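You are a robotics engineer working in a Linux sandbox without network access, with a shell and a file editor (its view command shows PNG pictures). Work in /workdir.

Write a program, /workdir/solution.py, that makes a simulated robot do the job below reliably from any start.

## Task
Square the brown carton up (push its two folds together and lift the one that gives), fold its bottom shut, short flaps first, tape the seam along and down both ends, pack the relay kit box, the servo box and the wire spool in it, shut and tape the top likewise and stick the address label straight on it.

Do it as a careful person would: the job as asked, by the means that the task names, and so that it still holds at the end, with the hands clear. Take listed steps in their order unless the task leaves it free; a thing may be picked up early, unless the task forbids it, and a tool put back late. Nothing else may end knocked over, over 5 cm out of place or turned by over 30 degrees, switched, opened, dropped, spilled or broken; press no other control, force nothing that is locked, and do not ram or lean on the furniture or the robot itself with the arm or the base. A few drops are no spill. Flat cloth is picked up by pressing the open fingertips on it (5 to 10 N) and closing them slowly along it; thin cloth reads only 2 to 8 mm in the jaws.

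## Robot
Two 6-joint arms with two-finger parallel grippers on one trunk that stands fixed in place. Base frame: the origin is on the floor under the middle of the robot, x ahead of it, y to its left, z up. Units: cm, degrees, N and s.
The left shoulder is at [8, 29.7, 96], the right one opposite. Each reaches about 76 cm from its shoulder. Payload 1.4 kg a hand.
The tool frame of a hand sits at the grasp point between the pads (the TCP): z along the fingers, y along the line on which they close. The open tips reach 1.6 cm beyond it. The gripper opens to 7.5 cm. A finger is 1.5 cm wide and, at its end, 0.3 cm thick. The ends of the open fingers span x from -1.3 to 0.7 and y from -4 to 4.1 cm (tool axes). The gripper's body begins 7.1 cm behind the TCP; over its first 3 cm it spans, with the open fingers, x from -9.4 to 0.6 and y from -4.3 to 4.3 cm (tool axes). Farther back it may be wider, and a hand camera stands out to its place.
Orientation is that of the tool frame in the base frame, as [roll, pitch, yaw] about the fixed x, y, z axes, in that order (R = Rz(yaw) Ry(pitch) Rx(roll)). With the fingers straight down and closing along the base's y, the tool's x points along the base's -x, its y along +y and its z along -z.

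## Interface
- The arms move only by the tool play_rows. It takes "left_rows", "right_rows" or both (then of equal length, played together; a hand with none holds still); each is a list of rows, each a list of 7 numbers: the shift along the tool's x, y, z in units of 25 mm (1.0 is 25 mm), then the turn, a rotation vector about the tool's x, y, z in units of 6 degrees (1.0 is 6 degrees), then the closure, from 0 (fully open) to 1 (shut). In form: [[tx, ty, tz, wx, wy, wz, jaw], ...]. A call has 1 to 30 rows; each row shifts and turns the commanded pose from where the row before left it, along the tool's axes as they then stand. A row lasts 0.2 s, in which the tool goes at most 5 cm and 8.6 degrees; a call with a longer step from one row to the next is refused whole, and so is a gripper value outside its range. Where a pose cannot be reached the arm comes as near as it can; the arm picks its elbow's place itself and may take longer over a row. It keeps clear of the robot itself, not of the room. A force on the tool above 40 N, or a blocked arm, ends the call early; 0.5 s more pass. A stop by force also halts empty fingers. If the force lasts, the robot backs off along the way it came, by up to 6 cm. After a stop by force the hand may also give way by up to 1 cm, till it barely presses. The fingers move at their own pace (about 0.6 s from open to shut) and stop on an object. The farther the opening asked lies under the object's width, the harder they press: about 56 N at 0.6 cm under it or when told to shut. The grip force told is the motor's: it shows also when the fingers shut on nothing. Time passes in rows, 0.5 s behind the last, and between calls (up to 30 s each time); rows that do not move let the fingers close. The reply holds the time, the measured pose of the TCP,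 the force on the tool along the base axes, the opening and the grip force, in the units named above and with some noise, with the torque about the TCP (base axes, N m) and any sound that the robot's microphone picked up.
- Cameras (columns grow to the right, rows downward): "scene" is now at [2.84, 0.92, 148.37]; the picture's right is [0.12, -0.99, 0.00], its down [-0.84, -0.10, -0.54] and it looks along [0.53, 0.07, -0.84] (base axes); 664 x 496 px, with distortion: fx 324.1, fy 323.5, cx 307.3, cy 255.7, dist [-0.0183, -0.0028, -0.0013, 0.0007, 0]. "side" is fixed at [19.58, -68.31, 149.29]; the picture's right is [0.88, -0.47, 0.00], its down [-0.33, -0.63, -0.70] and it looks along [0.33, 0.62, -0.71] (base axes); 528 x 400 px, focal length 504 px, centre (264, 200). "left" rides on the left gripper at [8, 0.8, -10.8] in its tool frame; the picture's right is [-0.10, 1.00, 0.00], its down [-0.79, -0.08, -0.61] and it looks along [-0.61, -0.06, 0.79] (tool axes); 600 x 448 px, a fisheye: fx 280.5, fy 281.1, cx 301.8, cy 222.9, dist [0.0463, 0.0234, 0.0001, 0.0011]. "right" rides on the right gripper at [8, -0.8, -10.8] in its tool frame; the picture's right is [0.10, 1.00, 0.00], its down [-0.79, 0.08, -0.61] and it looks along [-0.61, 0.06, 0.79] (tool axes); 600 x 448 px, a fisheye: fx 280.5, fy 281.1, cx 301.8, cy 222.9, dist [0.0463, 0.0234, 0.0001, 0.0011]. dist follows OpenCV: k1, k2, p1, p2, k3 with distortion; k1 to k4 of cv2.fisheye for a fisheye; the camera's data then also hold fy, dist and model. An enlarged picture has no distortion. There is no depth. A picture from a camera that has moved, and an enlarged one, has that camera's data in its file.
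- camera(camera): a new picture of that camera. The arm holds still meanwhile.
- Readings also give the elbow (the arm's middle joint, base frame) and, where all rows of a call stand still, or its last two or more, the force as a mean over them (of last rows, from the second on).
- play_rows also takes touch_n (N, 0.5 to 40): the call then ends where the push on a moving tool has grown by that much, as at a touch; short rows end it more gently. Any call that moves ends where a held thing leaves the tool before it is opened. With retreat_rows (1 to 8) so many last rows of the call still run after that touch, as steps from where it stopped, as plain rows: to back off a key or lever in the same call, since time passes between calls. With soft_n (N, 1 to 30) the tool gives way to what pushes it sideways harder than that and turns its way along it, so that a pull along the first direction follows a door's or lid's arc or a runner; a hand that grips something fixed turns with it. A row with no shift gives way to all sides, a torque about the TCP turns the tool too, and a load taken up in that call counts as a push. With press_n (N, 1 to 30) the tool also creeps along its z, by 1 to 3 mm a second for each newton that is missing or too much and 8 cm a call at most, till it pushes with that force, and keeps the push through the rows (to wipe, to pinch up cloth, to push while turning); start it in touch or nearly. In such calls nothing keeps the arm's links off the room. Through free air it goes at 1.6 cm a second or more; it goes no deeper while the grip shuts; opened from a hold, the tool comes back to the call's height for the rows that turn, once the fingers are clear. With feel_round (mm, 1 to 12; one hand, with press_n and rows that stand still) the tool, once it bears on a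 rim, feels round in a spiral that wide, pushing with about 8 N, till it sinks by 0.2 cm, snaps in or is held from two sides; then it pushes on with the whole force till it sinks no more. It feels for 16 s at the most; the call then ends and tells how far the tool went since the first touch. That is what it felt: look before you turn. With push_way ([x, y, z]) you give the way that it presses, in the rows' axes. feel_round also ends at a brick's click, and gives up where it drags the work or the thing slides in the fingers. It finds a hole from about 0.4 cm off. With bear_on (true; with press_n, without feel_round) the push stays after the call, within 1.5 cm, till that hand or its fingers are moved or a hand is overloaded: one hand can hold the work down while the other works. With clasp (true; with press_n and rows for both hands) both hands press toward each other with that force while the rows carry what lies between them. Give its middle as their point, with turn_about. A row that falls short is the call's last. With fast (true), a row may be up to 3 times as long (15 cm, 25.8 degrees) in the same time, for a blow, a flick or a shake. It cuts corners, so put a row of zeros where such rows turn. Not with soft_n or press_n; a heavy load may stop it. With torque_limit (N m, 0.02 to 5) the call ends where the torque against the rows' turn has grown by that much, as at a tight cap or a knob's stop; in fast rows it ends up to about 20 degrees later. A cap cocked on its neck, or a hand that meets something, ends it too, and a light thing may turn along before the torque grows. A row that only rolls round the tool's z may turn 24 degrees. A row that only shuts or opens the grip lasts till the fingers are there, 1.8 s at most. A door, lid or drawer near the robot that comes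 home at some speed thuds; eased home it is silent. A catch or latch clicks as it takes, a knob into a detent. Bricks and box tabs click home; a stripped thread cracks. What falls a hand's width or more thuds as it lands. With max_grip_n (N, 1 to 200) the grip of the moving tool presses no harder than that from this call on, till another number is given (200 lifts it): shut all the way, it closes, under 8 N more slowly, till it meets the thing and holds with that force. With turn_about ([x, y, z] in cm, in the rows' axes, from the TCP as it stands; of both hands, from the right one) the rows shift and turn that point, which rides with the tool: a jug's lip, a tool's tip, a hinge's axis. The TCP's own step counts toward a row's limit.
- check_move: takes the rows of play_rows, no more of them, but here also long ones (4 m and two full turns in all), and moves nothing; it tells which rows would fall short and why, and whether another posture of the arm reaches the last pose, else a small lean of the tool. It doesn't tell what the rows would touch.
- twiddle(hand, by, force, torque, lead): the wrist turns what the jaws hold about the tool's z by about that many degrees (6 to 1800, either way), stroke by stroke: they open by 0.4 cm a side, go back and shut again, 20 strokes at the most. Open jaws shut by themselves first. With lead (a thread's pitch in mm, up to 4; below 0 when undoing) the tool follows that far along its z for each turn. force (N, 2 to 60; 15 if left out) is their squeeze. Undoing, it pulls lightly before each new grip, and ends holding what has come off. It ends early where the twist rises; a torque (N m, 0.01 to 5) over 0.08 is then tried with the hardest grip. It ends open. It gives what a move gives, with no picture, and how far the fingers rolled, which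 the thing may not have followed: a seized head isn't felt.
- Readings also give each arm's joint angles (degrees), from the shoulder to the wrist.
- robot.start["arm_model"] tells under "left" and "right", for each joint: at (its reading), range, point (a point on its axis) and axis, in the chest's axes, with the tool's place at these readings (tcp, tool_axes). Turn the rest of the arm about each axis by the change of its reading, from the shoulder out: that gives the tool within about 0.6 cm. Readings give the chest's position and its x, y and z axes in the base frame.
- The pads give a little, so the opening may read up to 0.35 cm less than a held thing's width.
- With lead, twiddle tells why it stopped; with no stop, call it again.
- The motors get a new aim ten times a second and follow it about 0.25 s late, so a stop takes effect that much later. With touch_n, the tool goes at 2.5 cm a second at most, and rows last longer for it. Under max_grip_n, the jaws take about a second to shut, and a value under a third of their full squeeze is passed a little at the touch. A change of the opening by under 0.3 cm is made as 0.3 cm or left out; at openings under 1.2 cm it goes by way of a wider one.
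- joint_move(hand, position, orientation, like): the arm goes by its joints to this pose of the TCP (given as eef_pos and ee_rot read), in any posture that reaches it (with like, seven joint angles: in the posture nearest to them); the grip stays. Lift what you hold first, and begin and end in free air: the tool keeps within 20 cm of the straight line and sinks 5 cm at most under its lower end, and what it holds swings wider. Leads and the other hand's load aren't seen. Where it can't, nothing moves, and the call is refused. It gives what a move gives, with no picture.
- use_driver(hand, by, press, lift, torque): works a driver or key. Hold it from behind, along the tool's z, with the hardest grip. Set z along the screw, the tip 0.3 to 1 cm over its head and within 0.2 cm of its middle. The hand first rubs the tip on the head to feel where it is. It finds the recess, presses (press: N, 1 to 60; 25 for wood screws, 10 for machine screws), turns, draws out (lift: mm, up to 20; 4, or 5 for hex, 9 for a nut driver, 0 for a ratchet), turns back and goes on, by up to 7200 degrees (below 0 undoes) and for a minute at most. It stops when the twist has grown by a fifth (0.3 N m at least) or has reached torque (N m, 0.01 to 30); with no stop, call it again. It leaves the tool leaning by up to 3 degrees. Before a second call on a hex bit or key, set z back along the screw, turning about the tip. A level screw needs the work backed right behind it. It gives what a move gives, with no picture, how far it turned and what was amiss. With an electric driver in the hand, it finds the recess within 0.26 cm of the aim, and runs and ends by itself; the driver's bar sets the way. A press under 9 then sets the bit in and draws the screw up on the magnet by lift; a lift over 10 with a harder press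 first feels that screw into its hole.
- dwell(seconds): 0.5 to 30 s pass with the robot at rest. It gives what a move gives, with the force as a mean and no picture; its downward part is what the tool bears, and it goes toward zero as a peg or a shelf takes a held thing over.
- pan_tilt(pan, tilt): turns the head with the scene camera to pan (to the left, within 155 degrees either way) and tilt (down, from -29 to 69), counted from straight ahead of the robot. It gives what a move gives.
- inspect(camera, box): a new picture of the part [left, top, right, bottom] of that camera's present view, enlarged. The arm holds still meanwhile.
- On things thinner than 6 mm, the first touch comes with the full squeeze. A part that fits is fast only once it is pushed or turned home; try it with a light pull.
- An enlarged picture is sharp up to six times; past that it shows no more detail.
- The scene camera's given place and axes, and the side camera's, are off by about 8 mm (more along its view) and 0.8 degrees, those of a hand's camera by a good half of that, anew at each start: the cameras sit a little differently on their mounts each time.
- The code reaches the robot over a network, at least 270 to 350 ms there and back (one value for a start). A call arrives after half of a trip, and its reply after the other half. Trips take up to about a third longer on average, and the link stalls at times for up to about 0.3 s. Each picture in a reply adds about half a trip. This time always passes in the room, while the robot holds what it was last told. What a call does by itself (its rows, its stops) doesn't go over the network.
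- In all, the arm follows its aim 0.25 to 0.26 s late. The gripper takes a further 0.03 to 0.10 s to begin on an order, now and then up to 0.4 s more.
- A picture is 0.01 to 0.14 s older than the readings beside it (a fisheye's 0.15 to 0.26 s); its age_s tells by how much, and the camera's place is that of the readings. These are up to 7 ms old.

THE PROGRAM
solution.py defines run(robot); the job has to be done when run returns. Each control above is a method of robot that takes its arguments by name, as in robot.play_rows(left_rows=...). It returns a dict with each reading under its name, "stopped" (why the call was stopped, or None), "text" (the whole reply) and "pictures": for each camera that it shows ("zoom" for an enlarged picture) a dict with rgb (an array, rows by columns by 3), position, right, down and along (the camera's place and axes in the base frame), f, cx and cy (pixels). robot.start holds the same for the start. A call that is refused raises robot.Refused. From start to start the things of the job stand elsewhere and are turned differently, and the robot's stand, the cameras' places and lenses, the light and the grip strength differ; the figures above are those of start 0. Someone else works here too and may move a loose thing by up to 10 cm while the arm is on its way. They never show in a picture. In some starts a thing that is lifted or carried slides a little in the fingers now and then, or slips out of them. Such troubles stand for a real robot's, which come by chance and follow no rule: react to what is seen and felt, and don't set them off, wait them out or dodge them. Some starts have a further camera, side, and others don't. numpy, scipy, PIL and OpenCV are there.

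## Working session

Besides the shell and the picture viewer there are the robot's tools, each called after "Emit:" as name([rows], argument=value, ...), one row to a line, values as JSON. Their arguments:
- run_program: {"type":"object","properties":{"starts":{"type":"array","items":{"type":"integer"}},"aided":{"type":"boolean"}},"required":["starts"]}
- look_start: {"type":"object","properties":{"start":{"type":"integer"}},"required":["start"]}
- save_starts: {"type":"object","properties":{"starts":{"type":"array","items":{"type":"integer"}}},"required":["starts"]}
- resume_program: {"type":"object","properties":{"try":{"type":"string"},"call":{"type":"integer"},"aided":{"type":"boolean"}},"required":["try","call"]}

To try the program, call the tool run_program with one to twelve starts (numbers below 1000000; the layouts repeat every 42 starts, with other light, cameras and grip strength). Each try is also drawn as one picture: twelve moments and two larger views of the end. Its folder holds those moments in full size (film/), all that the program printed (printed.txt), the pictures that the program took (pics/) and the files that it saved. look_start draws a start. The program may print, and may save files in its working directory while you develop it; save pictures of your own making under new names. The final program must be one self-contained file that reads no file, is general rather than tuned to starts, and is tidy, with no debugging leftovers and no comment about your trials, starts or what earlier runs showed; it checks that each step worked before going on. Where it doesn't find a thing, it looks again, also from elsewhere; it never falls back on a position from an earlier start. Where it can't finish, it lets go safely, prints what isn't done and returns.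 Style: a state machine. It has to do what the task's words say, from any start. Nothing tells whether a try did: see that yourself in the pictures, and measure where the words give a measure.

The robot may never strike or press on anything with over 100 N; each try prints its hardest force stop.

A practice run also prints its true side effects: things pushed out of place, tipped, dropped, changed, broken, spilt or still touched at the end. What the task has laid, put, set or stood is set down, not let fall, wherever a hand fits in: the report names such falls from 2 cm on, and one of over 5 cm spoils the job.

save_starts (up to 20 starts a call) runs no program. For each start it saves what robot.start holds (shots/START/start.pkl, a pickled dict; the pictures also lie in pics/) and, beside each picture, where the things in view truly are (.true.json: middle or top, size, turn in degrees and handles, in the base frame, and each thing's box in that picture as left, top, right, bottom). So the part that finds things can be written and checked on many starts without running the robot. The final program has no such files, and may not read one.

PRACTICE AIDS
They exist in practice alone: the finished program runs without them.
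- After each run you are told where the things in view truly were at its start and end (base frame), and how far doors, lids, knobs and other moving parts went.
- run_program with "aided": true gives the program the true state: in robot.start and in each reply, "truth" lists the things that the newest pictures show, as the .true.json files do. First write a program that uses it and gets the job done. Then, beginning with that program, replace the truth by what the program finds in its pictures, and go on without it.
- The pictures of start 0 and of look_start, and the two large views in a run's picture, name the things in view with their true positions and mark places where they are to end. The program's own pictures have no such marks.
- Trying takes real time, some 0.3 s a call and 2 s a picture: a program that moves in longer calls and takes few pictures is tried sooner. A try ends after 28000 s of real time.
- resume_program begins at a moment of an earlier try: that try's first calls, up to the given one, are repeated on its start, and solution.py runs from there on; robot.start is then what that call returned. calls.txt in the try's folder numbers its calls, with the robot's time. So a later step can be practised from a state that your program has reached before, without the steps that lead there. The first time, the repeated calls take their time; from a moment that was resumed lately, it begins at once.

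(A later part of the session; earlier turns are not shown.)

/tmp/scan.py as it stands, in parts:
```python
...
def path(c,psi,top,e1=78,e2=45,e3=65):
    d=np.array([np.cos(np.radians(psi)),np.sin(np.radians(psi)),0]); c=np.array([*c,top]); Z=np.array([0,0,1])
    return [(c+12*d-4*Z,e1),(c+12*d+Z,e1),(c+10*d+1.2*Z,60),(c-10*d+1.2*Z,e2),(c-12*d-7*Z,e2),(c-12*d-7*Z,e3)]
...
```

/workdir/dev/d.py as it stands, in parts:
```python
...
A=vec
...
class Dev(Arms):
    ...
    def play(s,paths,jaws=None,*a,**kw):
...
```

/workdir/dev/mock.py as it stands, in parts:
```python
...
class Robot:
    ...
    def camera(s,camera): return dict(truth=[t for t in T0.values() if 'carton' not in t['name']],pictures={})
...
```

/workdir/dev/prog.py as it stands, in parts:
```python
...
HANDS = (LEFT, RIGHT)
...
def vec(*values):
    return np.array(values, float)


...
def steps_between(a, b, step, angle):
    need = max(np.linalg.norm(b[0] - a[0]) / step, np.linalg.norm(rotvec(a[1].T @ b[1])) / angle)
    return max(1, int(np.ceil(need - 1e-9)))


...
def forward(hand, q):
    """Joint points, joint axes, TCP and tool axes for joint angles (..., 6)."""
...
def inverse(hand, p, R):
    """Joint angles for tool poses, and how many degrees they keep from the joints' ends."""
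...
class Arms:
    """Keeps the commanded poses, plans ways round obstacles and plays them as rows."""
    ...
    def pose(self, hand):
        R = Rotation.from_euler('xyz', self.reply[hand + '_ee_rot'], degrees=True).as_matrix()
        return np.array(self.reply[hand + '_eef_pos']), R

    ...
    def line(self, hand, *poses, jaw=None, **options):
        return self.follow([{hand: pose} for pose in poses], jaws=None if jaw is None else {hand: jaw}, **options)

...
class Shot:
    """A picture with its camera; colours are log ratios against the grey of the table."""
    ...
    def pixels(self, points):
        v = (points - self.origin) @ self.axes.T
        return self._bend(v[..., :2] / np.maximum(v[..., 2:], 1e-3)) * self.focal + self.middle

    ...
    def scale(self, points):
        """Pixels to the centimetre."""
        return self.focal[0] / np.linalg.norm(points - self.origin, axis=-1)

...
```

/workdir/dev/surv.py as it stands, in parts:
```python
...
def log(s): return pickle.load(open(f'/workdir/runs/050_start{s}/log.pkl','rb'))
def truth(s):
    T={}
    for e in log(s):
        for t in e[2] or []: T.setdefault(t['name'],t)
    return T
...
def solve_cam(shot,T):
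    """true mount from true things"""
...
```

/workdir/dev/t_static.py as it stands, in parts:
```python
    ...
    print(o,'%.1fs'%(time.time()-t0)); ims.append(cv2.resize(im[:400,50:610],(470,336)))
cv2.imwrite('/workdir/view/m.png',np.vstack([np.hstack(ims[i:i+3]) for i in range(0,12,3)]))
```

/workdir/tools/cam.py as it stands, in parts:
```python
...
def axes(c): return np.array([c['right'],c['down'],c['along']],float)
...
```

```bash
cd /workdir; for r in 018 019 043 046 048 049; do echo "=== $r"; sed -n '1,200p' runs/${r}_start11/solution.py; done; cat runs/046_start11/printed.txt | cut -c1-200 | head -70
```

```text
=== 018
import sys; sys.path.insert(0,'/workdir/dev')
from lib0 import *
from coll import *
H=(('left',-1),('right',1))
TIP=np.array([0,0,1.6])
def face(d,tip,tilt,lean=30):
    R=mat([d*tilt,0,0])@mat([0,-lean,0])@frame([0,0,-1],[-1,0,0]); return np.array(tip)-R@TIP,R
def run(robot):
    b=Bot(robot); V=variant()
    robot.pan_tilt(pan=-15,tilt=58)
    tilt={'left':33,'right':{0:8,1:20}[V]}
    tip={'left':np.array([44.,3.3,76.]),'right':np.array([44.,-35.2,76.])}
    def tp(h): return b.pose(h)[0]+b.pose(h)[1]@TIP
    b.play(*[b.line(h,*face(d,tip[h]+[0,0,8],tilt[h]),4,8) for h,d in H],1,1)
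    b.play(*[b.line(h,*face(d,tip[h],tilt[h]),1.5) for h,d in H])
    z0={}
    for h,d in H:
        touch(b,h,[0,0,-1],3,10); z0[h]=tp(h)[2]
    print(z0); tip['left']=tp('left'); dz=.55
    for y in (-35,-34,-33,-32,-31.3):
        tip['right'][1:]=y,z0['right']+dz
        b.go('right',*face(1,tip['right'],tilt['right']),n=2); print(tp('left'),tp('right'),dq(b,'right'))
        dz+=.6*(z0['right']+.3-tp('right')[2])
    tip['right'][1]=tp('right')[1]
    def step(F,lift,n=3):
        b.play(*[b.line(h,*ff(h,*face(d,tip[h]+[0,0,lift*(d>0)],tilt[h]),[0,d*F*(1 if d>0 else .7),-3*(d<0)]),n=n) for h,d in H])
        T=[tp(h) for h,d in H]
        tr(b,'F%d %s %s gap %.2f F %s %s'%(F,T[0]-[0,0,z0['left']],T[1]-[0,0,z0['right']],T[0][1]-T[1][1],b.r['left_force'],b.r['right_force']))
        return b.r['stopped'] or T[0][1]-T[1][1]<32
    for s in [(6,0),(6,.8),(12,.8),(17,.8),(22,.8),(27,.8),(32,.8),(37,.8)]:
        if step(*s): break
if __name__=='__main__':
    print(clear('left',*face(-1,[44,3.3,74],33),0,ENV11))
    for t in (8,20): print(clear('right',*face(1,[44,-35.2,74],t),0,ENV11))
=== 019
import sys; sys.path.insert(0,'/workdir/dev')
from lib0 import *
from coll import *
H=(('left',-1),('right',1))
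TIP=np.array([0,0,1.6])
def face(d,tip,tilt,lean=30):
    R=mat([d*tilt,0,0])@mat([0,-lean,0])@frame([0,0,-1],[-1,0,0]); return np.array(tip)-R@TIP,R
def run(robot):
    b=Bot(robot); print(key(b.r))
    def tp(h): return b.pose(h)[0]+b.pose(h)[1]@TIP
    L=np.array([43.85,3.42,75.11]); C0=np.array([43.75,-32.24,74.6])
    b.cmd['left']=ff('left',*face(-1,L,33),[0,-32*.7,-3]); b.cmd['right']=ff('right',*face(1,C0+[0,0,.8],8),[0,32,0])
    def arc(t): return C0+15.2*np.array([0,1-np.cos(np.radians(t)),np.sin(np.radians(t))-.035])
    for t,F in ((6,14),(15,10),(30,7),(45,6),(60,5),(75,4),(90,3),(100,2),(110,2)):
        b.play(b.line('left',*ff('left',*face(-1,L,33),[0,-F*.7,-3]),n=4),b.line('right',*ff('right',*face(1,arc(t),8),[0,F,0]),n=4))
        tr(b,'%d %s %s F %s %s'%(t,tp('left'),tp('right')-arc(t),b.r['left_force'],b.r['right_force']))
    for t in (95,85,75,60,45):
        b.go('right',*face(1,arc(t)+[0,-.5,0],8),n=3); tr(b,'back %d'%t)
    robot.dwell(seconds=10); tr(b,'later')
=== 043
import sys; sys.path.insert(0,'/workdir/dev')
from ex import *
def run(robot):
    b=Dev(robot); c,a,d=b.mem['c']; psi=heading(-d); w=np.cross(Z,-d); top=A(c[0],c[1],92.2)
    def rep(tag,pic=False):
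        b.truth(tag,('side',)); g=gtrue(b); m=gmeas(b); L=lambda P:A((P-top)@d,(P-top)@w,P[2]-92.2)
        print('    true',g and (L(g[0]),g[1:]),'meas',L(m[0]),m[1:],b.reply['right_force'])
        if pic: b.zoom('side',m[0]+[0,0,1],12)
    def G(s,z,e,f=(0,0,0),**k):
        t=np.clip((80-e)/30,0,1.5); off=A(-.6,1.3,-.7)*(1-t)+A(-1.4,.1,-1.3)*t-1.5*w
        b.line('right',gcmd(top+s*d+[0,0,z]-off,psi+2,e-3,f),**k)
    G(-16,-4,92,step=1)
    b.shift('left',[0,0,8],step=1); b.truth('up')
    R=pointing(psi-35,35); P=top+6.3*d
    b.line('left',tip_at(P+[0,0,6],R)); b.line('left',tip_at(P+[0,0,2.5],R),step=.7); b.truth('2.5'); b.show('','left')
    b.line('left',tip_at(P+[0,0,.5],R),step=.4,jaw=.35,jaws_over=(0,1)); b.truth('.5'); b.show('','left')
    for f in (6,12,18):
        b.line('left',pressing('left',tip_at(P+[0,0,.5],R),[0,0,-f]),step=.4); b.truth('f%d'%f); b.show('','left')
    robot.camera(camera='left')
    G(-14,-4.5,92,step=1); rep('ready')
    G(-12.1,-4.5,92,4*d,step=.5); rep('press',1)
    G(-12.1,-.5,92,4*d,step=.5); rep('up')
    G(-12.1,1.5,85,3*d,step=.5); rep('edge',1)
    G(-10,2,70,step=.5); rep('over')
    G(-9.5,1.2,55,[0,0,-6],step=.5); rep('down',1)
    G(-5,1.2,50,[0,0,-8],step=.7); rep('top',1)
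    G(-1,1.2,50,[0,0,-8],step=.7); rep('top',1); b.zoom('scene',top,16)
=== 046
import sys; sys.path.insert(0,'/workdir/dev')
from ex import *
def run(robot):
    b=Dev(robot); c,a,d=A(46.6,-14,86.6),Z,-rz(-43)@X; psi=heading(-d); w=np.cross(Z,-d); top=A(c[0],c[1],92.1)
    L=lambda P:A((P-top)@d,(P-top)@w,P[2]-92.1); M=lambda:L(gmeas(b)[0])
    def rep(tag,pic=False):
        b.truth(tag,('side',)); g=gtrue(b); m=gmeas(b)
        print('    true',g and (L(g[0]),g[1:]),'meas',L(m[0]),m[1:],b.reply['right_force'])
        if pic: b.zoom('side',m[0]+[0,0,1],14)
    def C(s,z,e,f=(0,0,0)):  # measured coordinates
        return gcmd(top+s*d+[0,0,z]+1.0*w,psi+2,e-3,f)
    def G(*a,**k): b.line('right',C(*a),**k)
    G(-14,-4,92,7*d,step=.5); rep('press'); s0=M()[0]
    G(s0,-1.5,92,7*d,step=.5); rep('up'); s0=M()[0]; z=-1.5
    for k in range(15):
        z+=.3; G(s0,z,92,5*d,step=.5); print(round(z,1),M())
        if M()[0]>s0+1.6: break
    s,_,z=M(); G(s+.5,z,90,[0,0,-6],step=.5); rep('down',1); z=M()[2]
    G(-3,z,80,[0,0,-7],step=.7); rep('top'); b.zoom('side',top-10.8*d-[0,0,3],7)
    R=pointing(psi-35,35); P=top+6.3*d
    b.line('left',tip_at(P+[0,0,.5],R),step=.5); b.line('left',tip_at(P+[0,0,3],R),step=.5)
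    R2=pointing(psi-50,25,-40); P2=top+6*d+6*w
    b.line('left',tip_at(P2+[0,0,3],R2),step=1.,jaw=1); b.line('left',pressing('left',tip_at(P2+[0,0,.5],R2),[0,0,-15]),step=.5); rep('side')
    G(7,z+1,30,[0,0,-8],step=.7); rep('top'); s=7; z0=M()[2]
    for k in range(15):
        s+=.5; G(s,z0,30,[0,0,-8],step=.5); print(s,M())
        if M()[2]<z0-.8: break
    s,_,z=M(); G(s,z0-2.6,30,step=.5); rep('off')
    G(s,z0-2.8,30,-7*d,step=.5); rep('wall',1); s=M()[0]
    G(s,z0-7,30,-7*d,step=.5); rep('wall',1)
    for e in (36,42,48,54):
        G(s,z0-7,e,-5*d,step=.5); rep('cut%d'%e)
    b.shift('right',6*d+[0,0,4],step=1); b.shift('right',[0,0,8]); b.line('left',tip_at(P2+[0,0,.5],R2),step=.5); b.shift('left',[0,0,5])
    b.env['carton']=Box(c+[0,0,-3.5],[10.9,7.9,9.2],rz(psi))
    b.travel('left',tip_at(A(32,28,101),pointing(-20,60)))
    b.travel('right',gun(A(50,-42,88),-30,60))
    b.zoom('scene',top-[0,0,3],17)
=== 048
import sys; sys.path.insert(0,'/workdir/dev')
from ex import *
def run(robot):
    b=Dev(robot); h='left'
    b.travel('right',tip_at(A(45,-48,92),pointing(-20,60)))
    b.env['feeder']=Box([58.9,12.5,77.8],[5.1,6,3.8])
    R=pointing(0,22,90); P=A(49.8+1.7,12.5,81.5-.2)
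    if inverse(h,*tip_at(P,R))[1]<inverse(h,*tip_at(P,pointing(0,22,-90)))[1]: R=pointing(0,22,-90)
    def rep(tag,c=('side',)):
        b.truth(tag,('side','scene'),quiet=True); print(tag,b.T.get('address label')); b.show(tag,h)
        for k in c: b.zoom(k,b.point(h)+[4,0,-1],10) if k!='left' else robot.camera(camera=k)
    b.line(h,tip_at(P-[5,0,0],R),jaw=.35)
    b.line(h,tip_at(P,R),step=.5); rep('in',('side','left'))
    b.grip(h,1); rep('shut',('side','left'))
    b.shift(h,[-1,0,1.],step=.5); rep('lift',('side',))
    b.shift(h,[-3,0,3],step=.5); rep('pull',('side',))
    b.shift(h,[-3,0,5],step=.7); rep('off',('side','left'))
=== 049
import sys; sys.path.insert(0,'/workdir/dev')
from ex import *
def run(robot):
    b=Dev(robot); h='left'; psi=-40; d=-rz(psi)@X; w=np.cross(Z,-d); top=A(47.6,-14,92.1)
    L=lambda P:A((P-top)@d,(P-top)@w,P[2]-92.1)
    roll=90*np.sign(b.aim[h][1][:,1]@pointing(0,22,90)[:,1])
    def rep(tag,c=('scene',)):
        b.truth(tag,('scene',),quiet=True); t=b.T.get('address label'); print(tag,t and (L(np.array(t['centre'])),t['yaw']+90-psi,t['tilt'],np.array(t['foot_top_z'])-92.1),'tip',L(b.point(h)),'r',L(b.point('right')))
        for k in c: b.zoom(k,top+3*w,12) if k!='left' else robot.camera(camera=k)
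    T=lambda s,z,pit=22:tip_at(top+s*d+3*w+[0,0,z],pointing(psi,pit,roll))
    b.shift(h,[-3,0,11]); b.line(h,T(1.8,9),step=1.5); rep('hover')
    b.line(h,T(1.8,6),step=.5); rep('touch')
    b.line(h,T(3,4,24),step=.5); rep('4')
    b.line(h,T(3.7,2,26),T(3.95,.3,28),step=.5); rep('down',('scene','left'))
    R=pointing(30,55,0); P=lambda s,ww,z:tip_at(top+s*d+ww*w+[0,0,z],R)
    b.env['carton']=Box(top-[0,0,9],[10.9,7.9,9],rz(psi))
    b.travel('right',P(-4,3,4),jaw=1); b.line('right',P(-4,3,.3),step=.5); b.line('right',pressing('right',P(-4,3,.3),[0,0,-6]),step=.5); rep('pressed',())
    b.line(h,T(3.95,.9,28),step=.15,jaw=.84,jaws_over=(0,1)); rep('open',('left',))
    b.line(h,T(8,1.5,28),step=.5); rep('out',('left',))
    b.line(h,T(12,6,28)); b.line('right',P(-4,3,4),step=.5); b.shift('right',[0,-14,2]);rep('free',('scene','left'))
press bbf:87 fbf:90 lbf:91 lw:90 rbf:91 c [ 46.6 -14.   86.6] ax [0. 0. 1.] L 137 Lz -0.00
    true (array([-12.17,   0.35,  -4.42]), (-42, 92, 0)) meas [-13.84   1.08  -4.01] (-40, 89, 0) [9.9, -3.8, -1.2]
  | heard: rip
up bbf:89 fbf:90 lbf:91 lw:90 rbf:91 c [ 46.4 -13.6  86.9] ax [-0.02  0.02  1.  ] L 137 Lz -0.03
    true (array([-11.85,  -0.07,  -1.94]), (-42, 92, 1)) meas [-13.28   0.79  -1.55] (-40, 89, 0) [-6.3, -1.3, -9.3]
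-1.2 [-13.33   0.93  -1.45]
-0.9 [-13.35   0.95  -1.1 ]
  | heard: rip
-0.6 [-13.3    1.06  -0.66]
-0.3 [-13.28   1.03  -0.15]
0.0 [-13.26   1.05   0.1 ]
0.3 [-13.27   1.01   0.57]
  | heard: rip
0.6 [-13.11   1.12   0.99]
0.9 [-8.85  0.63  1.28]
  | heard: rip
down bbf:89 fbf:90 lbf:92 lw:90 rbf:92 c [ 46.6 -13.9  86.6] ax [0. 0. 1.] L 136 Lz 0.00
    true (array([-4.03, -0.09,  1.15]), (-41, 94, 0)) meas [-6.17  0.65  1.24] (-40, 91, 0) [5.0, -2.2, 8.5]
  | heard: rip, rip
top bbf:89 btf:4 fbf:90 lbf:92 lw:90 rbf:92 C [41.6, -19.1, 86.6]
    true (array([-1.75,  0.94,  1.22]), (-43, 79, -1)) meas [-3.61  1.66  1.87] (-41, 76, -1) [4.8, -0.1, 8.8]
side bbf:90 btf:2 fbf:90 lbf:90 lw:90 rbf:92 c [ 46.8 -13.8  86.6] ax [0. 0. 1.] L 137 Lz 0.00
    true (array([-1.7 ,  0.78,  1.12]), (-42, 79, -1)) meas [-3.61  1.54  1.82] (-41, 76, -1) [1.7, -1.4, 7.0]
  | heard: rip
top bbf:90 fbf:90 lbf:90 lw:90 rbf:92 c [ 46.8 -13.8  86.6] ax [0. 0. 1.] L 137 Lz 0.00
    true (array([ 6.36, -0.57,  1.36]), (-43, 25, 1)) meas [6.4  0.61 2.8 ] (-41, 25, 1) [1.4, -4.1, 3.4]
  | heard: rip
7.5 [7.17 0.73 2.85]
8.0 [7.7  0.74 2.82]
8.5 [8.21 0.76 2.81]
  | heard: rip
9.0 [8.76 0.77 2.82]
9.5 [9.23 0.72 2.78]
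10.0 [9.53 0.66 2.79]
10.5 [10.15  0.69  2.78]
11.0 [12.87  1.27 -0.05]
off bbf:90 fbf:90 lbf:90 lw:89 rbf:92 c [ 46.8 -13.8  86.6] ax [0. 0. 1.] L 137 Lz 0.00
    true (array([13.61,  0.26, -2.03]), (-42, 29, -1)) meas [13.32  1.19 -0.18] (-41, 28, 0) [-0.3, -1.0, -0.3]
wall bbf:90 fbf:90 lbf:90 lw:90 rbf:92 c [ 46.8 -13.8  86.6] ax [0. 0. 1.] L 137 Lz 0.00
    true (array([12.11, -1.19, -1.28]), (-45, 27, 0)) meas [11.43 -0.43  0.8 ] (-44, 25, 1) [-2.4, 1.7, -0.7]
  | heard: rip
wall bbf:90 fbf:90 lbf:90 lw:90 rbf:92 c [ 47.6 -14.   86.6] ax [0. 0. 1.] L 140 Lz 0.00
    true (array([11.27, -0.99, -6.01]), (-44, 29, 0)) meas [10.56 -0.21 -3.87] (-43, 26, 1) [-5.2, 2.5, 0.3]
cut36 bbf:90 fbf:90 lbf:90 lw:90 rbf:92 c [ 47.6 -14.   86.6] ax [0. 0. 1.] L 140 Lz 0.00
    true (array([11.27, -0.71, -5.91]), (-44, 34, 0)) meas [10.4   0.17 -3.72] (-43, 32, 0) [-2.1, 2.8, -8.9]
cut42 bbf:90 fbf:90 lbf:90 lw:90 rbf:92 c [ 47.6 -14.   86.6] ax [0. 0. 1.] L 140 Lz 0.00
    true (array([11.09, -0.67, -5.53]), (-44, 39, 0)) meas [10.17  0.21 -3.55] (-43, 37, 0) [-3.1, 3.2, -8.6]
cut48 bbf:90 fbf:90 lbf:90 lw:90 rbf:92 c [ 47.7 -14.   86.6] ax [0. 0. 1.] L 140 Lz 0.00
    true (array([11.31, -0.63, -5.55]), (-44, 45, 0)) meas [ 9.96  0.2  -3.54] (-43, 43, 0) [-2.6, 2.9, -9.3]
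  | heard: snap
cut54 bbf:90 fbf:90 lbf:90 lw:90 rbf:92 c [ 47.7 -14.   86.6] ax [0. 0. 1.] L 140 Lz 0.00
    true (array([11.33, -0.51, -5.49]), (-45, 51, 0)) meas [ 9.89  0.33 -3.6 ] (-43, 49, 0) [-3.7, 2.7, -9.2]
```

View /workdir/start0/pics/000_scene.png

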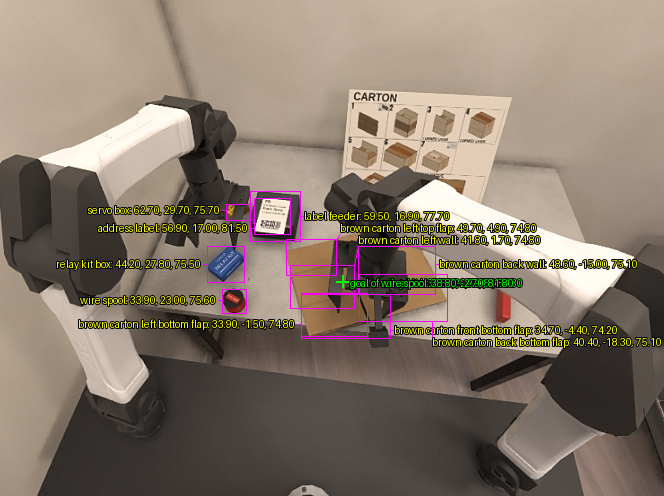

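```bash
cd /workdir; cat > dev/t_tips.py <<'E'
import sys; sys.path[:0]=['/workdir/dev']
from surv import *
np.set_printoptions(precision=2,suppress=True,linewidth=170,legacy='1.25')
ims=[]
for s in S:
    L=log(s); T=truth(s); shot=Shot(L[0][3]['scene'])
    try: v,res=solve_cam(shot,T)
    except Exception as e: print(s,'skip',repr(e)); continue
    print(s,v,[round(float(np.abs(r).mean()),2) for r in res])
    e=L[6]; z=Shot(e[3]['zoom'],np.zeros(6),shot.grey)
    # same mount in base axes
    A0=np.array([L[0][3]['scene'][k] for k in('right','down','along')]); Rb=shot.axes.T@A0
    z.origin=shot.origin; z.axes=z.axes@Rb.T
    im=z.picture['rgb'][:,:,::-1].copy()
    row=[]
    for h in HANDS:
        p,R=e[1][h]
        for sy in(-1,1):
            P=np.array([p+R@vec(x,sy*3.9,1.6) for x in(-.55,.65)]); u=z.pixels(P)
            cv2.line(im,tuple(u[0].astype(int)),tuple(u[1].astype(int)),(0,0,255),1)
        u=z.pixels(p).astype(int); r=int(7*z.scale(p))
        c=np.pad(im,((200,200),(200,200),(0,0)))[u[1]+200-r:u[1]+200+r,u[0]+200-r:u[0]+200+r]; row.append(cv2.resize(c,(260,260),interpolation=cv2.INTER_CUBIC))
    ims.append(np.hstack(row))
print(z.picture['rgb'].shape,z.picture['f'],[k for k in z.picture])
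ims=ims[:9]
cv2.imwrite('/workdir/view/m.png',np.vstack([np.hstack(ims[i:i+3]) for i in range(0,len(ims)//3*3,3)]))
E
python3 dev/t_tips.py
```

```text
7 skip KeyError('brown carton')
9 [-0.89  0.86 -0.27  0.27  0.57 -0.59] [0.36, 0.15, 0.16]
21 [-0.17  0.04 -0.47  0.04  0.29  0.09] [0.27, 0.33, 1.33, 0.16]
26 [-0.37  0.2  -0.76  0.21  0.44 -0.17] [0.21, 0.25, 0.18, 0.17]
27 [ 0.12  0.41  0.78  0.06  0.44 -0.7 ] [0.29, 0.3, 0.14]
3 [-0.86  0.03 -0.52  0.28  1.08  0.07] [0.35, 0.29, 0.2, 0.16]
14 [ 0.74  0.58 -0.96  0.9  -0.21 -0.03] [0.22, 0.29, 0.33, 0.25]
33 [-0.29  0.97  0.21  0.25  0.92  0.62] [0.24, 0.25, 0.18, 0.11]
40 [-1.02  1.11  0.23  0.57  0.55 -0.12] [0.23, 0.25, 0.13, 0.24]
18 [ 7.99  0.55  0.47  0.16 -5.41  2.55] [0.22, 0.25, 0.62, 0.33]
31 [-2.01  0.33 -0.82  0.06  1.   -0.29] [0.35, 0.38, 0.19, 0.13]
37 [-1.53  0.45 -0.33  0.21  1.13 -0.86] [0.28, 0.27, 0.25, 0.12]
(498, 664, 3) 1189.5 ['position', 'right', 'down', 'along', 'f', 'cx', 'cy', 'age_s', 'rgb']
```

View /workdir/view/m.png

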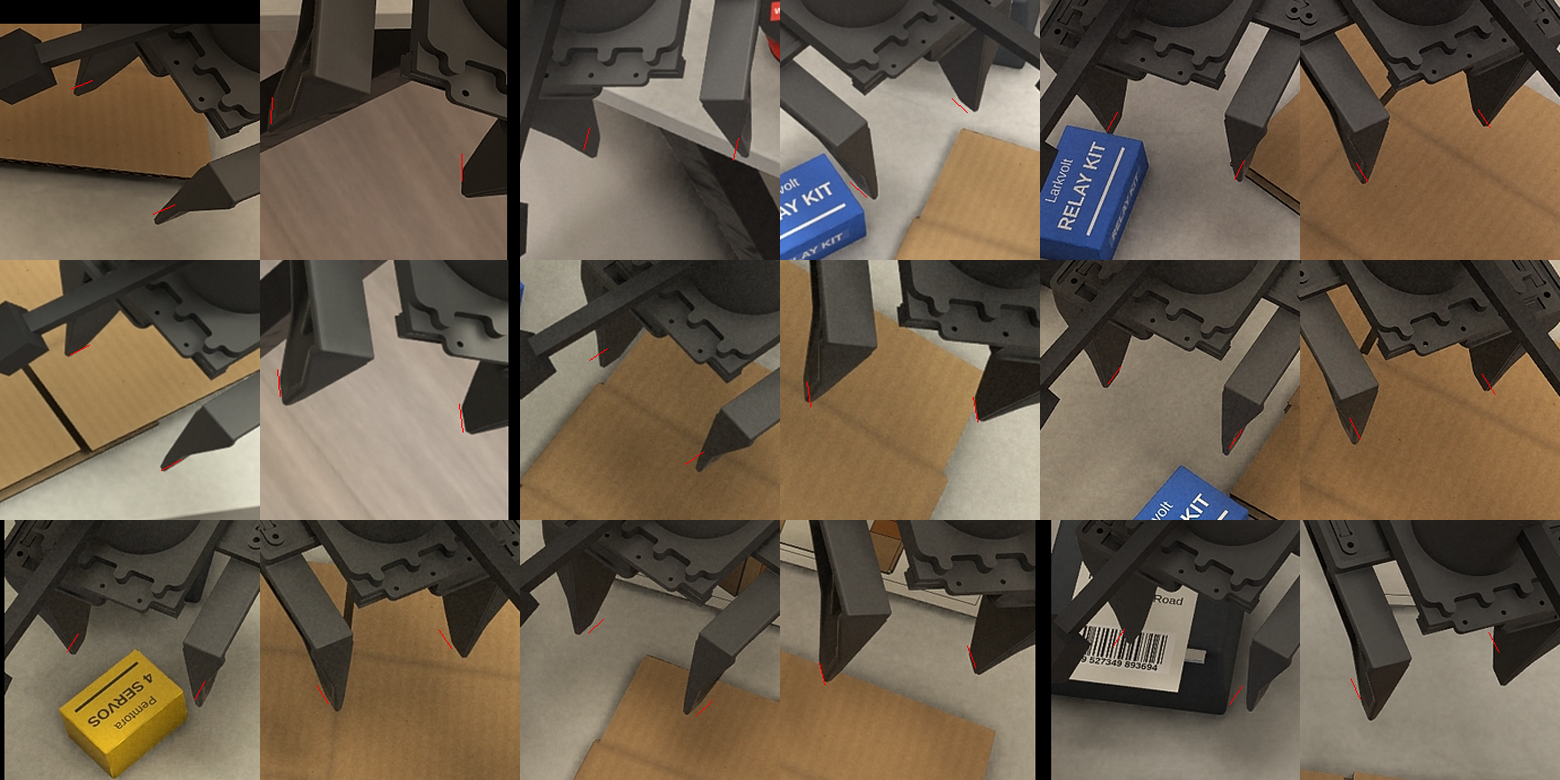

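```bash
cd /workdir; cat > solution.py <<'E'
import sys; sys.path.insert(0,'/workdir/dev')
from d import *
def run(robot):
    b=Arms(robot,lambda:[]); log=[]
    def keep(tag,r):
        log.append((tag,{h:b.pose(h) for h in HANDS},r.get('truth'),r['pictures']))
    def joints(Q,jaw=None):
        q0={h:inverse(h,*b.aim[h])[0] for h in Q}
        for n in range(4,90):
            P={h:list(zip(*forward(h,np.linspace(q0[h],Q[h],n+1))[2:])) for h in Q}
            if all(steps_between(u,v,4.5,8.2)==1 for h in Q for u,v in zip(P[h],P[h][1:])): break
        ok=b.play({h:P[h][1:] for h in Q},None if jaw is None else {h:jaw for h in Q})
    joints({h:A(0,-10,60,35,90,0) for h in HANDS})
    for pan,tilt in((0,57),(-32,62),(32,62),(0,36),(0,69)):
        r=robot.pan_tilt(pan=pan,tilt=tilt); print(list(r['pictures']),r['head pan, tilt'],r['time_s'])
        keep('%d %d'%(pan,tilt),r if r['pictures'] else robot.camera(camera='scene'))
    pickle.dump(log,open('log.pkl','wb'))
    robot.pan_tilt(pan=150,tilt=-25)
E
```

```text
(no output)
```

Emit:
run_program(starts=[9,21,27,40,18,31], aided=true)

```text
start 9: the program ran to its end; ended at 19 s after 12 calls; force stops 0; side effects: none; picture: runs/051_start9/film.png
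truly, at the start (base frame, cm): relay kit box middle [7.1, 47.0, 75.5], turned -60.0 degrees; brown carton inside top [44.4, 29.7, 81.8], turned -53.0 degrees; servo box middle [21.8, 30.8, 75.7], turned 42.0 degrees; wire spool middle [21.8, 45.7, 75.6], turned 102.0 degrees; address label middle [35.1, 53.1, 81.5], turned -54.0 degrees; brown carton left bottom flap middle [39.4, 29.6, 74.8], turned to 0.0 degrees (shut 90.0, open 0.0); brown carton front bottom flap middle [40.9, 27.0, 74.2], turned to 0.0 degrees (shut 90.0, open 0.0); brown carton left wall middle [46.1, 34.8, 74.8], turned to 2.0 degrees (shut 90.0, open 0.0); brown carton back bottom flap middle [50.0, 15.1, 75.1], turned to 0.0 degrees (shut 90.0, open 0.0); brown carton right bottom flap middle [52.1, 12.9, 74.4], turned to -0.0 degrees (shut 90.0, open 0.0); label feeder middle [37.2, 54.7, 77.7], turned -54.0 degrees; brown carton left top flap middle [52.9, 40.0, 74.8], turned to 0.0 degrees (shut 90.0, open 0.0); brown carton front top flap middle [55.0, 37.8, 74.2], turned to 0.0 degrees (shut 90.0, open 0.0); brown carton back wall middle [57.1, 20.5, 75.1], turned to 178.0 degrees (shut 90.0, open 0.0); brown carton right wall middle [58.9, 18.1, 74.4], turned to 2.0 degrees (shut 90.0, open 0.0); brown carton back top flap middle [64.1, 25.9, 75.1], turned to 0.0 degrees (shut 90.0, open 0.0)
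truly, at the end (base frame, cm): relay kit box middle [7.1, 47.0, 75.5], turned -60.0 degrees; brown carton inside top [44.4, 29.7, 81.8], turned -53.0 degrees; servo box middle [21.8, 30.8, 75.7], turned 42.0 degrees; wire spool middle [21.8, 45.7, 75.6], turned 102.0 degrees; address label middle [35.1, 53.1, 81.5], turned -54.0 degrees
truly, parts that move: brown carton left bottom flap turns from 90 (shut) to 0 (open) degrees: 0 at the start, 0 to 0 on the way, 0 at the end; brown carton front bottom flap turns from 90 (shut) to 0 (open) degrees: 0 at the start, 0 to 0 on the way, 0 at the end; brown carton left wall turns from 90 (shut) to 0 (open) degrees: 2 at the start, 2 to 2 on the way, 2 at the end; brown carton back bottom flap turns from 90 (shut) to 0 (open) degrees: 0 at the start, 0 to 0 on the way, 0 at the end; brown carton right bottom flap turns from 90 (shut) to 0 (open) degrees: -0 at the start, -0 to -0 on the way, -0 at the end; brown carton left top flap turns from 90 (shut) to 0 (open) degrees: 0 at the start, 0 to 0 on the way, 0 at the end; brown carton front top flap turns from 90 (shut) to 0 (open) degrees: 0 at the start, 0 to 0 on the way, 0 at the end; brown carton back wall turns from 90 (shut) to 0 (open) degrees: 178 at the start, 178 to 178 on the way, 178 at the end
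[] [0.0, 57.0] 6.0
[] [-32.0, 62.0] 8.2
[] [32.0, 62.0] 10.8
[] [0.0, 36.0] 13.1
[] [0.0, 68.7] 15.3

start 21: the program ran to its end; ended at 19 s after 12 calls; force stops 0; side effects: none; picture: runs/051_start21/film.png
truly, at the start (base frame, cm): relay kit box middle [47.8, -8.3, 75.5], turned -79.0 degrees; brown carton inside top [32.0, -17.7, 81.8], turned -132.0 degrees; servo box middle [64.2, -5.1, 75.7], turned 149.0 degrees; wire spool middle [56.4, 0.8, 75.6], turned -105.0 degrees; address label middle [60.2, -23.6, 81.5], turned -125.0 degrees; brown carton back wall middle [25.3, -31.9, 75.1], turned to 178.0 degrees (shut 90.0, open 0.0); brown carton back top flap middle [32.0, -37.8, 75.1], turned to 0.0 degrees (shut 90.0, open 0.0); brown carton left bottom flap middle [31.0, -12.8, 74.8], turned to 0.0 degrees (shut 90.0, open 0.0); brown carton front top flap middle [41.9, -26.6, 74.2], turned to 0.0 degrees (shut 90.0, open 0.0); brown carton left wall middle [37.3, -18.4, 74.8], turned to 2.0 degrees (shut 90.0, open 0.0); brown carton left top flap middle [43.7, -24.1, 74.8], turned to 0.0 degrees (shut 90.0, open 0.0); brown carton back bottom flap middle [18.7, -26.0, 75.1], turned to 0.0 degrees (shut 90.0, open 0.0); brown carton front bottom flap middle [28.7, -14.8, 74.2], turned to 0.0 degrees (shut 90.0, open 0.0); label feeder middle [62.3, -25.1, 77.7], turned -125.0 degrees; red tape gun middle [12.0, -59.2, 76.9], turned -33.0 degrees; leaflet middle [47.5, -68.1, 87.3], turned -138.0 degrees
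truly, at the end (base frame, cm): relay kit box middle [47.8, -8.3, 75.5], turned -79.0 degrees; brown carton inside top [32.0, -17.7, 81.8], turned -132.0 degrees; servo box middle [64.2, -5.1, 75.7], turned 149.0 degrees; wire spool middle [56.4, 0.8, 75.6], turned -105.0 degrees; address label middle [60.2, -23.6, 81.5], turned -125.0 degrees
truly, parts that move: brown carton back wall turns from 90 (shut) to 0 (open) degrees: 178 at the start, 178 to 178 on the way, 178 at the end; brown carton back top flap turns from 90 (shut) to 0 (open) degrees: 0 at the start, 0 to 0 on the way, 0 at the end; brown carton left bottom flap turns from 90 (shut) to 0 (open) degrees: 0 at the start, 0 to 0 on the way, 0 at the end; brown carton front top flap turns from 90 (shut) to 0 (open) degrees: 0 at the start, 0 to 0 on the way, 0 at the end; brown carton left wall turns from 90 (shut) to 0 (open) degrees: 2 at the start, 2 to 2 on the way, 2 at the end; brown carton left top flap turns from 90 (shut) to 0 (open) degrees: 0 at the start, 0 to 0 on the way, 0 at the end; brown carton back bottom flap turns from 90 (shut) to 0 (open) degrees: 0 at the start, 0 to 0 on the way, 0 at the end; brown carton front bottom flap turns from 90 (shut) to 0 (open) degrees: 0 at the start, 0 to 0 on the way, 0 at the end
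[] [-0.1, 56.9] 5.6
[] [-31.9, 62.1] 7.8
[] [32.0, 62.0] 10.4
[] [0.1, 36.0] 12.6
[] [0.1, 68.7] 14.8

start 27: the program ran to its end; ended at 18 s after 12 calls; force stops 0; side effects: none; picture: runs/051_start27/film.png
truly, at the start (base frame, cm): brown carton middle [47.9, 23.5, 74.2], turned -26.0 degrees; relay kit box middle [18.9, 44.7, 75.5], turned -36.0 degrees; brown carton inside top [45.9, 19.5, 81.8], turned -26.0 degrees; servo box middle [25.6, 34.9, 75.7], turned 122.0 degrees; wire spool middle [32.7, 47.5, 75.6], turned 126.0 degrees; address label middle [42.4, 52.9, 81.5], turned -72.0 degrees; label feeder middle [44.9, 53.7, 77.7], turned -72.0 degrees; brown carton left bottom flap middle [41.4, 17.2, 74.8], turned to 0.0 degrees (shut 90.0, open 0.0); brown carton front bottom flap middle [44.0, 15.5, 74.2], turned to 0.0 degrees (shut 90.0, open 0.0); brown carton left top flap middle [49.0, 32.4, 74.8], turned to 0.0 degrees (shut 90.0, open 0.0); brown carton left wall middle [45.2, 24.8, 74.8], turned to 2.0 degrees (shut 90.0, open 0.0); brown carton front top flap middle [51.8, 31.4, 74.2], turned to 0.0 degrees (shut 90.0, open 0.0); brown carton back bottom flap middle [57.4, 8.9, 75.1], turned to 0.0 degrees (shut 90.0, open 0.0); brown carton back wall middle [61.3, 16.8, 75.1], turned to 178.0 degrees (shut 90.0, open 0.0)
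truly, at the end (base frame, cm): brown carton middle [47.9, 23.5, 74.2], turned -26.0 degrees; relay kit box middle [18.9, 44.7, 75.5], turned -36.0 degrees; brown carton inside top [45.9, 19.5, 81.8], turned -26.0 degrees; servo box middle [25.6, 34.9, 75.7], turned 122.0 degrees; wire spool middle [32.7, 47.5, 75.6], turned 126.0 degrees; address label middle [42.4, 52.9, 81.5], turned -72.0 degrees
truly, parts that move: brown carton left bottom flap turns from 90 (shut) to 0 (open) degrees: 0 at the start, 0 to 0 on the way, 0 at the end; brown carton front bottom flap turns from 90 (shut) to 0 (open) degrees: 0 at the start, 0 to 0 on the way, 0 at the end; brown carton left top flap turns from 90 (shut) to 0 (open) degrees: 0 at the start, 0 to 0 on the way, 0 at the end; brown carton left wall turns from 90 (shut) to 0 (open) degrees: 2 at the start, 2 to 2 on the way, 2 at the end; brown carton front top flap turns from 90 (shut) to 0 (open) degrees: 0 at the start, 0 to 0 on the way, 0 at the end; brown carton back bottom flap turns from 90 (shut) to 0 (open) degrees: 0 at the start, 0 to 0 on the way, 0 at the end; brown carton back wall turns from 90 (shut) to 0 (open) degrees: 178 at the start, 178 to 178 on the way, 178 at the end
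[] [0.0, 57.0] 5.6
[] [-32.1, 61.9] 7.8
[] [31.9, 61.9] 10.2
[] [0.1, 36.1] 12.3
[] [0.1, 68.8] 14.4

start 40: the program ran to its end; ended at 19 s after 12 calls; force stops 0; side effects: none; picture: runs/051_start40/film.png
truly, at the start (base frame, cm): brown carton middle [38.7, 2.3, 74.2], turned -97.0 degrees; relay kit box middle [34.1, 21.4, 75.5], turned 162.0 degrees; brown carton inside top [34.3, 2.9, 81.8], turned -97.0 degrees; servo box middle [33.3, 32.9, 75.7], turned -94.0 degrees; wire spool middle [21.5, 30.6, 75.6], turned 92.0 degrees; address label middle [45.4, 28.8, 81.5], turned -101.0 degrees; brown carton left bottom flap middle [30.7, 6.4, 74.8], turned to 0.0 degrees (shut 90.0, open 0.0); brown carton front bottom flap middle [29.9, 3.4, 74.2], turned to 0.0 degrees (shut 90.0, open 0.0); brown carton left wall middle [39.1, 5.3, 74.8], turned to 2.0 degrees (shut 90.0, open 0.0); brown carton back bottom flap middle [28.0, -11.4, 75.1], turned to 0.0 degrees (shut 90.0, open 0.0); label feeder middle [47.9, 28.3, 77.7], turned -101.0 degrees; brown carton right bottom flap middle [28.0, -14.5, 74.4], turned to -0.0 degrees (shut 90.0, open 0.0); brown carton back wall middle [36.8, -12.5, 75.1], turned to 178.0 degrees (shut 90.0, open 0.0); brown carton right wall middle [36.5, -15.5, 74.4], turned to 2.0 degrees (shut 90.0, open 0.0); brown carton left top flap middle [47.5, 4.3, 74.8], turned to 0.0 degrees (shut 90.0, open 0.0); brown carton front top flap middle [47.5, 1.2, 74.2], turned to 0.0 degrees (shut 90.0, open 0.0)
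truly, at the end (base frame, cm): brown carton middle [38.7, 2.3, 74.2], turned -97.0 degrees; relay kit box middle [34.1, 21.4, 75.5], turned 162.0 degrees; brown carton inside top [34.3, 2.9, 81.8], turned -97.0 degrees; servo box middle [33.3, 32.9, 75.7], turned -94.0 degrees; wire spool middle [21.5, 30.6, 75.6], turned 92.0 degrees; address label middle [45.4, 28.8, 81.5], turned -101.0 degrees
truly, parts that move: brown carton left bottom flap turns from 90 (shut) to 0 (open) degrees: 0 at the start, 0 to 0 on the way, 0 at the end; brown carton front bottom flap turns from 90 (shut) to 0 (open) degrees: 0 at the start, 0 to 0 on the way, 0 at the end; brown carton left wall turns from 90 (shut) to 0 (open) degrees: 2 at the start, 2 to 2 on the way, 2 at the end; brown carton back bottom flap turns from 90 (shut) to 0 (open) degrees: 0 at the start, 0 to 0 on the way, 0 at the end; brown carton right bottom flap turns from 90 (shut) to 0 (open) degrees: -0 at the start, -0 to -0 on the way, -0 at the end; brown carton back wall turns from 90 (shut) to 0 (open) degrees: 178 at the start, 178 to 178 on the way, 178 at the end; brown carton right wall turns from 90 (shut) to 0 (open) degrees: 2 at the start, 2 to 2 on the way, 2 at the end; brown carton left top flap turns from 90 (shut) to 0 (open) degrees: 0 at the start, 0 to 0 on the way, 0 at the end
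[] [0.1, 57.0] 5.6
[] [-32.0, 62.1] 7.9
[] [32.0, 62.1] 10.6
[] [0.1, 36.0] 12.8
[] [0.1, 68.7] 15.2

start 18: the program ran to its end; ended at 18 s after 12 calls; force stops 0; side effects: none; picture: runs/051_start18/film.png
truly, at the start (base frame, cm): brown carton middle [31.5, -7.1, 74.2], turned -93.0 degrees; relay kit box middle [36.6, 11.5, 75.5], turned -83.0 degrees; brown carton inside top [27.0, -6.8, 81.8], turned -93.0 degrees; servo box middle [26.7, 13.5, 75.7], turned 53.0 degrees; wire spool middle [48.7, 29.1, 75.6], turned -144.0 degrees; address label middle [50.6, 14.6, 81.5], turned -91.0 degrees; brown carton left bottom flap middle [23.1, -3.6, 74.8], turned to 0.0 degrees (shut 90.0, open 0.0); brown carton left wall middle [31.6, -4.1, 74.8], turned to 2.0 degrees (shut 90.0, open 0.0); brown carton front bottom flap middle [22.6, -6.6, 74.2], turned to 0.0 degrees (shut 90.0, open 0.0); label feeder middle [53.2, 14.6, 77.7], turned -91.0 degrees; brown carton left top flap middle [40.1, -4.5, 74.8], turned to 0.0 degrees (shut 90.0, open 0.0); brown carton front top flap middle [40.3, -7.6, 74.2], turned to 0.0 degrees (shut 90.0, open 0.0); brown carton back bottom flap middle [21.8, -21.6, 75.1], turned to 0.0 degrees (shut 90.0, open 0.0); brown carton back wall middle [30.6, -22.0, 75.1], turned to 178.0 degrees (shut 90.0, open 0.0); brown carton right bottom flap middle [22.0, -24.6, 74.4], turned to -0.0 degrees (shut 90.0, open 0.0); brown carton right wall middle [30.5, -25.1, 74.4], turned to 2.0 degrees (shut 90.0, open 0.0)
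truly, at the end (base frame, cm): brown carton middle [31.5, -7.1, 74.2], turned -93.0 degrees; relay kit box middle [36.6, 11.5, 75.5], turned -83.0 degrees; brown carton inside top [27.0, -6.8, 81.8], turned -93.0 degrees; servo box middle [26.7, 13.5, 75.7], turned 53.0 degrees; wire spool middle [48.7, 29.1, 75.6], turned -144.0 degrees; address label middle [50.6, 14.6, 81.5], turned -91.0 degrees
truly, parts that move: brown carton left bottom flap turns from 90 (shut) to 0 (open) degrees: 0 at the start, 0 to 0 on the way, 0 at the end; brown carton left wall turns from 90 (shut) to 0 (open) degrees: 2 at the start, 2 to 2 on the way, 2 at the end; brown carton front bottom flap turns from 90 (shut) to 0 (open) degrees: 0 at the start, 0 to 0 on the way, 0 at the end; brown carton left top flap turns from 90 (shut) to 0 (open) degrees: 0 at the start, 0 to 0 on the way, 0 at the end; brown carton front top flap turns from 90 (shut) to 0 (open) degrees: 0 at the start, 0 to 0 on the way, 0 at the end; brown carton back bottom flap turns from 90 (shut) to 0 (open) degrees: 0 at the start, 0 to 0 on the way, 0 at the end; brown carton back wall turns from 90 (shut) to 0 (open) degrees: 178 at the start, 178 to 178 on the way, 178 at the end; brown carton right bottom flap turns from 90 (shut) to 0 (open) degrees: -0 at the start, -0 to -0 on the way, -0 at the end
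[] [0.1, 57.0] 5.1
[] [-32.1, 61.9] 7.3
[] [32.1, 61.9] 9.9
[] [0.0, 36.0] 12.1
[] [0.0, 68.8] 14.3

start 31: the program ran to its end; ended at 19 s after 12 calls; force stops 0; side effects: none; picture: runs/051_start31/film.png
truly, at the start (base frame, cm): brown carton middle [49.8, -7.1, 74.2], turned -75.0 degrees; relay kit box middle [46.3, 28.3, 75.5], turned 28.0 degrees; brown carton inside top [45.5, -8.3, 81.8], turned -75.0 degrees; servo box middle [56.4, 21.2, 75.7], turned 19.0 degrees; wire spool middle [55.1, 13.0, 75.6], turned -80.0 degrees; address label middle [65.9, 16.4, 81.5], turned -86.0 degrees; brown carton left bottom flap middle [40.8, -6.4, 74.8], turned to 0.0 degrees (shut 90.0, open 0.0); brown carton front bottom flap middle [41.2, -9.4, 74.2], turned to 0.0 degrees (shut 90.0, open 0.0); brown carton left wall middle [49.0, -4.2, 74.8], turned to 2.0 degrees (shut 90.0, open 0.0); brown carton back bottom flap middle [45.0, -23.9, 75.1], turned to 0.0 degrees (shut 90.0, open 0.0); brown carton left top flap middle [57.2, -2.0, 74.8], turned to 0.0 degrees (shut 90.0, open 0.0); brown carton back wall middle [53.6, -21.6, 75.1], turned to 178.0 degrees (shut 90.0, open 0.0); brown carton front top flap middle [58.4, -4.8, 74.2], turned to 0.0 degrees (shut 90.0, open 0.0); label feeder middle [68.5, 16.6, 77.7], turned -86.0 degrees; brown carton back top flap middle [62.2, -19.3, 75.1], turned to 0.0 degrees (shut 90.0, open 0.0)
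truly, at the end (base frame, cm): brown carton middle [49.8, -7.1, 74.2], turned -75.0 degrees; relay kit box middle [46.3, 28.3, 75.5], turned 28.0 degrees; brown carton inside top [45.5, -8.3, 81.8], turned -75.0 degrees; servo box middle [56.4, 21.2, 75.7], turned 19.0 degrees; wire spool middle [55.1, 13.0, 75.6], turned -80.0 degrees; address label middle [65.9, 16.4, 81.5], turned -86.0 degrees
truly, parts that move: brown carton left bottom flap turns from 90 (shut) to 0 (open) degrees: 0 at the start, 0 to 0 on the way, 0 at the end; brown carton front bottom flap turns from 90 (shut) to 0 (open) degrees: 0 at the start, 0 to 0 on the way, 0 at the end; brown carton left wall turns from 90 (shut) to 0 (open) degrees: 2 at the start, 2 to 2 on the way, 2 at the end; brown carton back bottom flap turns from 90 (shut) to 0 (open) degrees: 0 at the start, 0 to 0 on the way, 0 at the end; brown carton left top flap turns from 90 (shut) to 0 (open) degrees: 0 at the start, 0 to 0 on the way, 0 at the end; brown carton back wall turns from 90 (shut) to 0 (open) degrees: 178 at the start, 178 to 178 on the way, 178 at the end; brown carton front top flap turns from 90 (shut) to 0 (open) degrees: 0 at the start, 0 to 0 on the way, 0 at the end; brown carton back top flap turns from 90 (shut) to 0 (open) degrees: 0 at the start, 0 to 0 on the way, 0 at the end
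[] [0.1, 57.1] 5.3
[] [-31.9, 62.1] 7.5
[] [31.9, 62.1] 10.1
[] [0.0, 36.0] 12.6
[] [0.0, 68.8] 14.8
```

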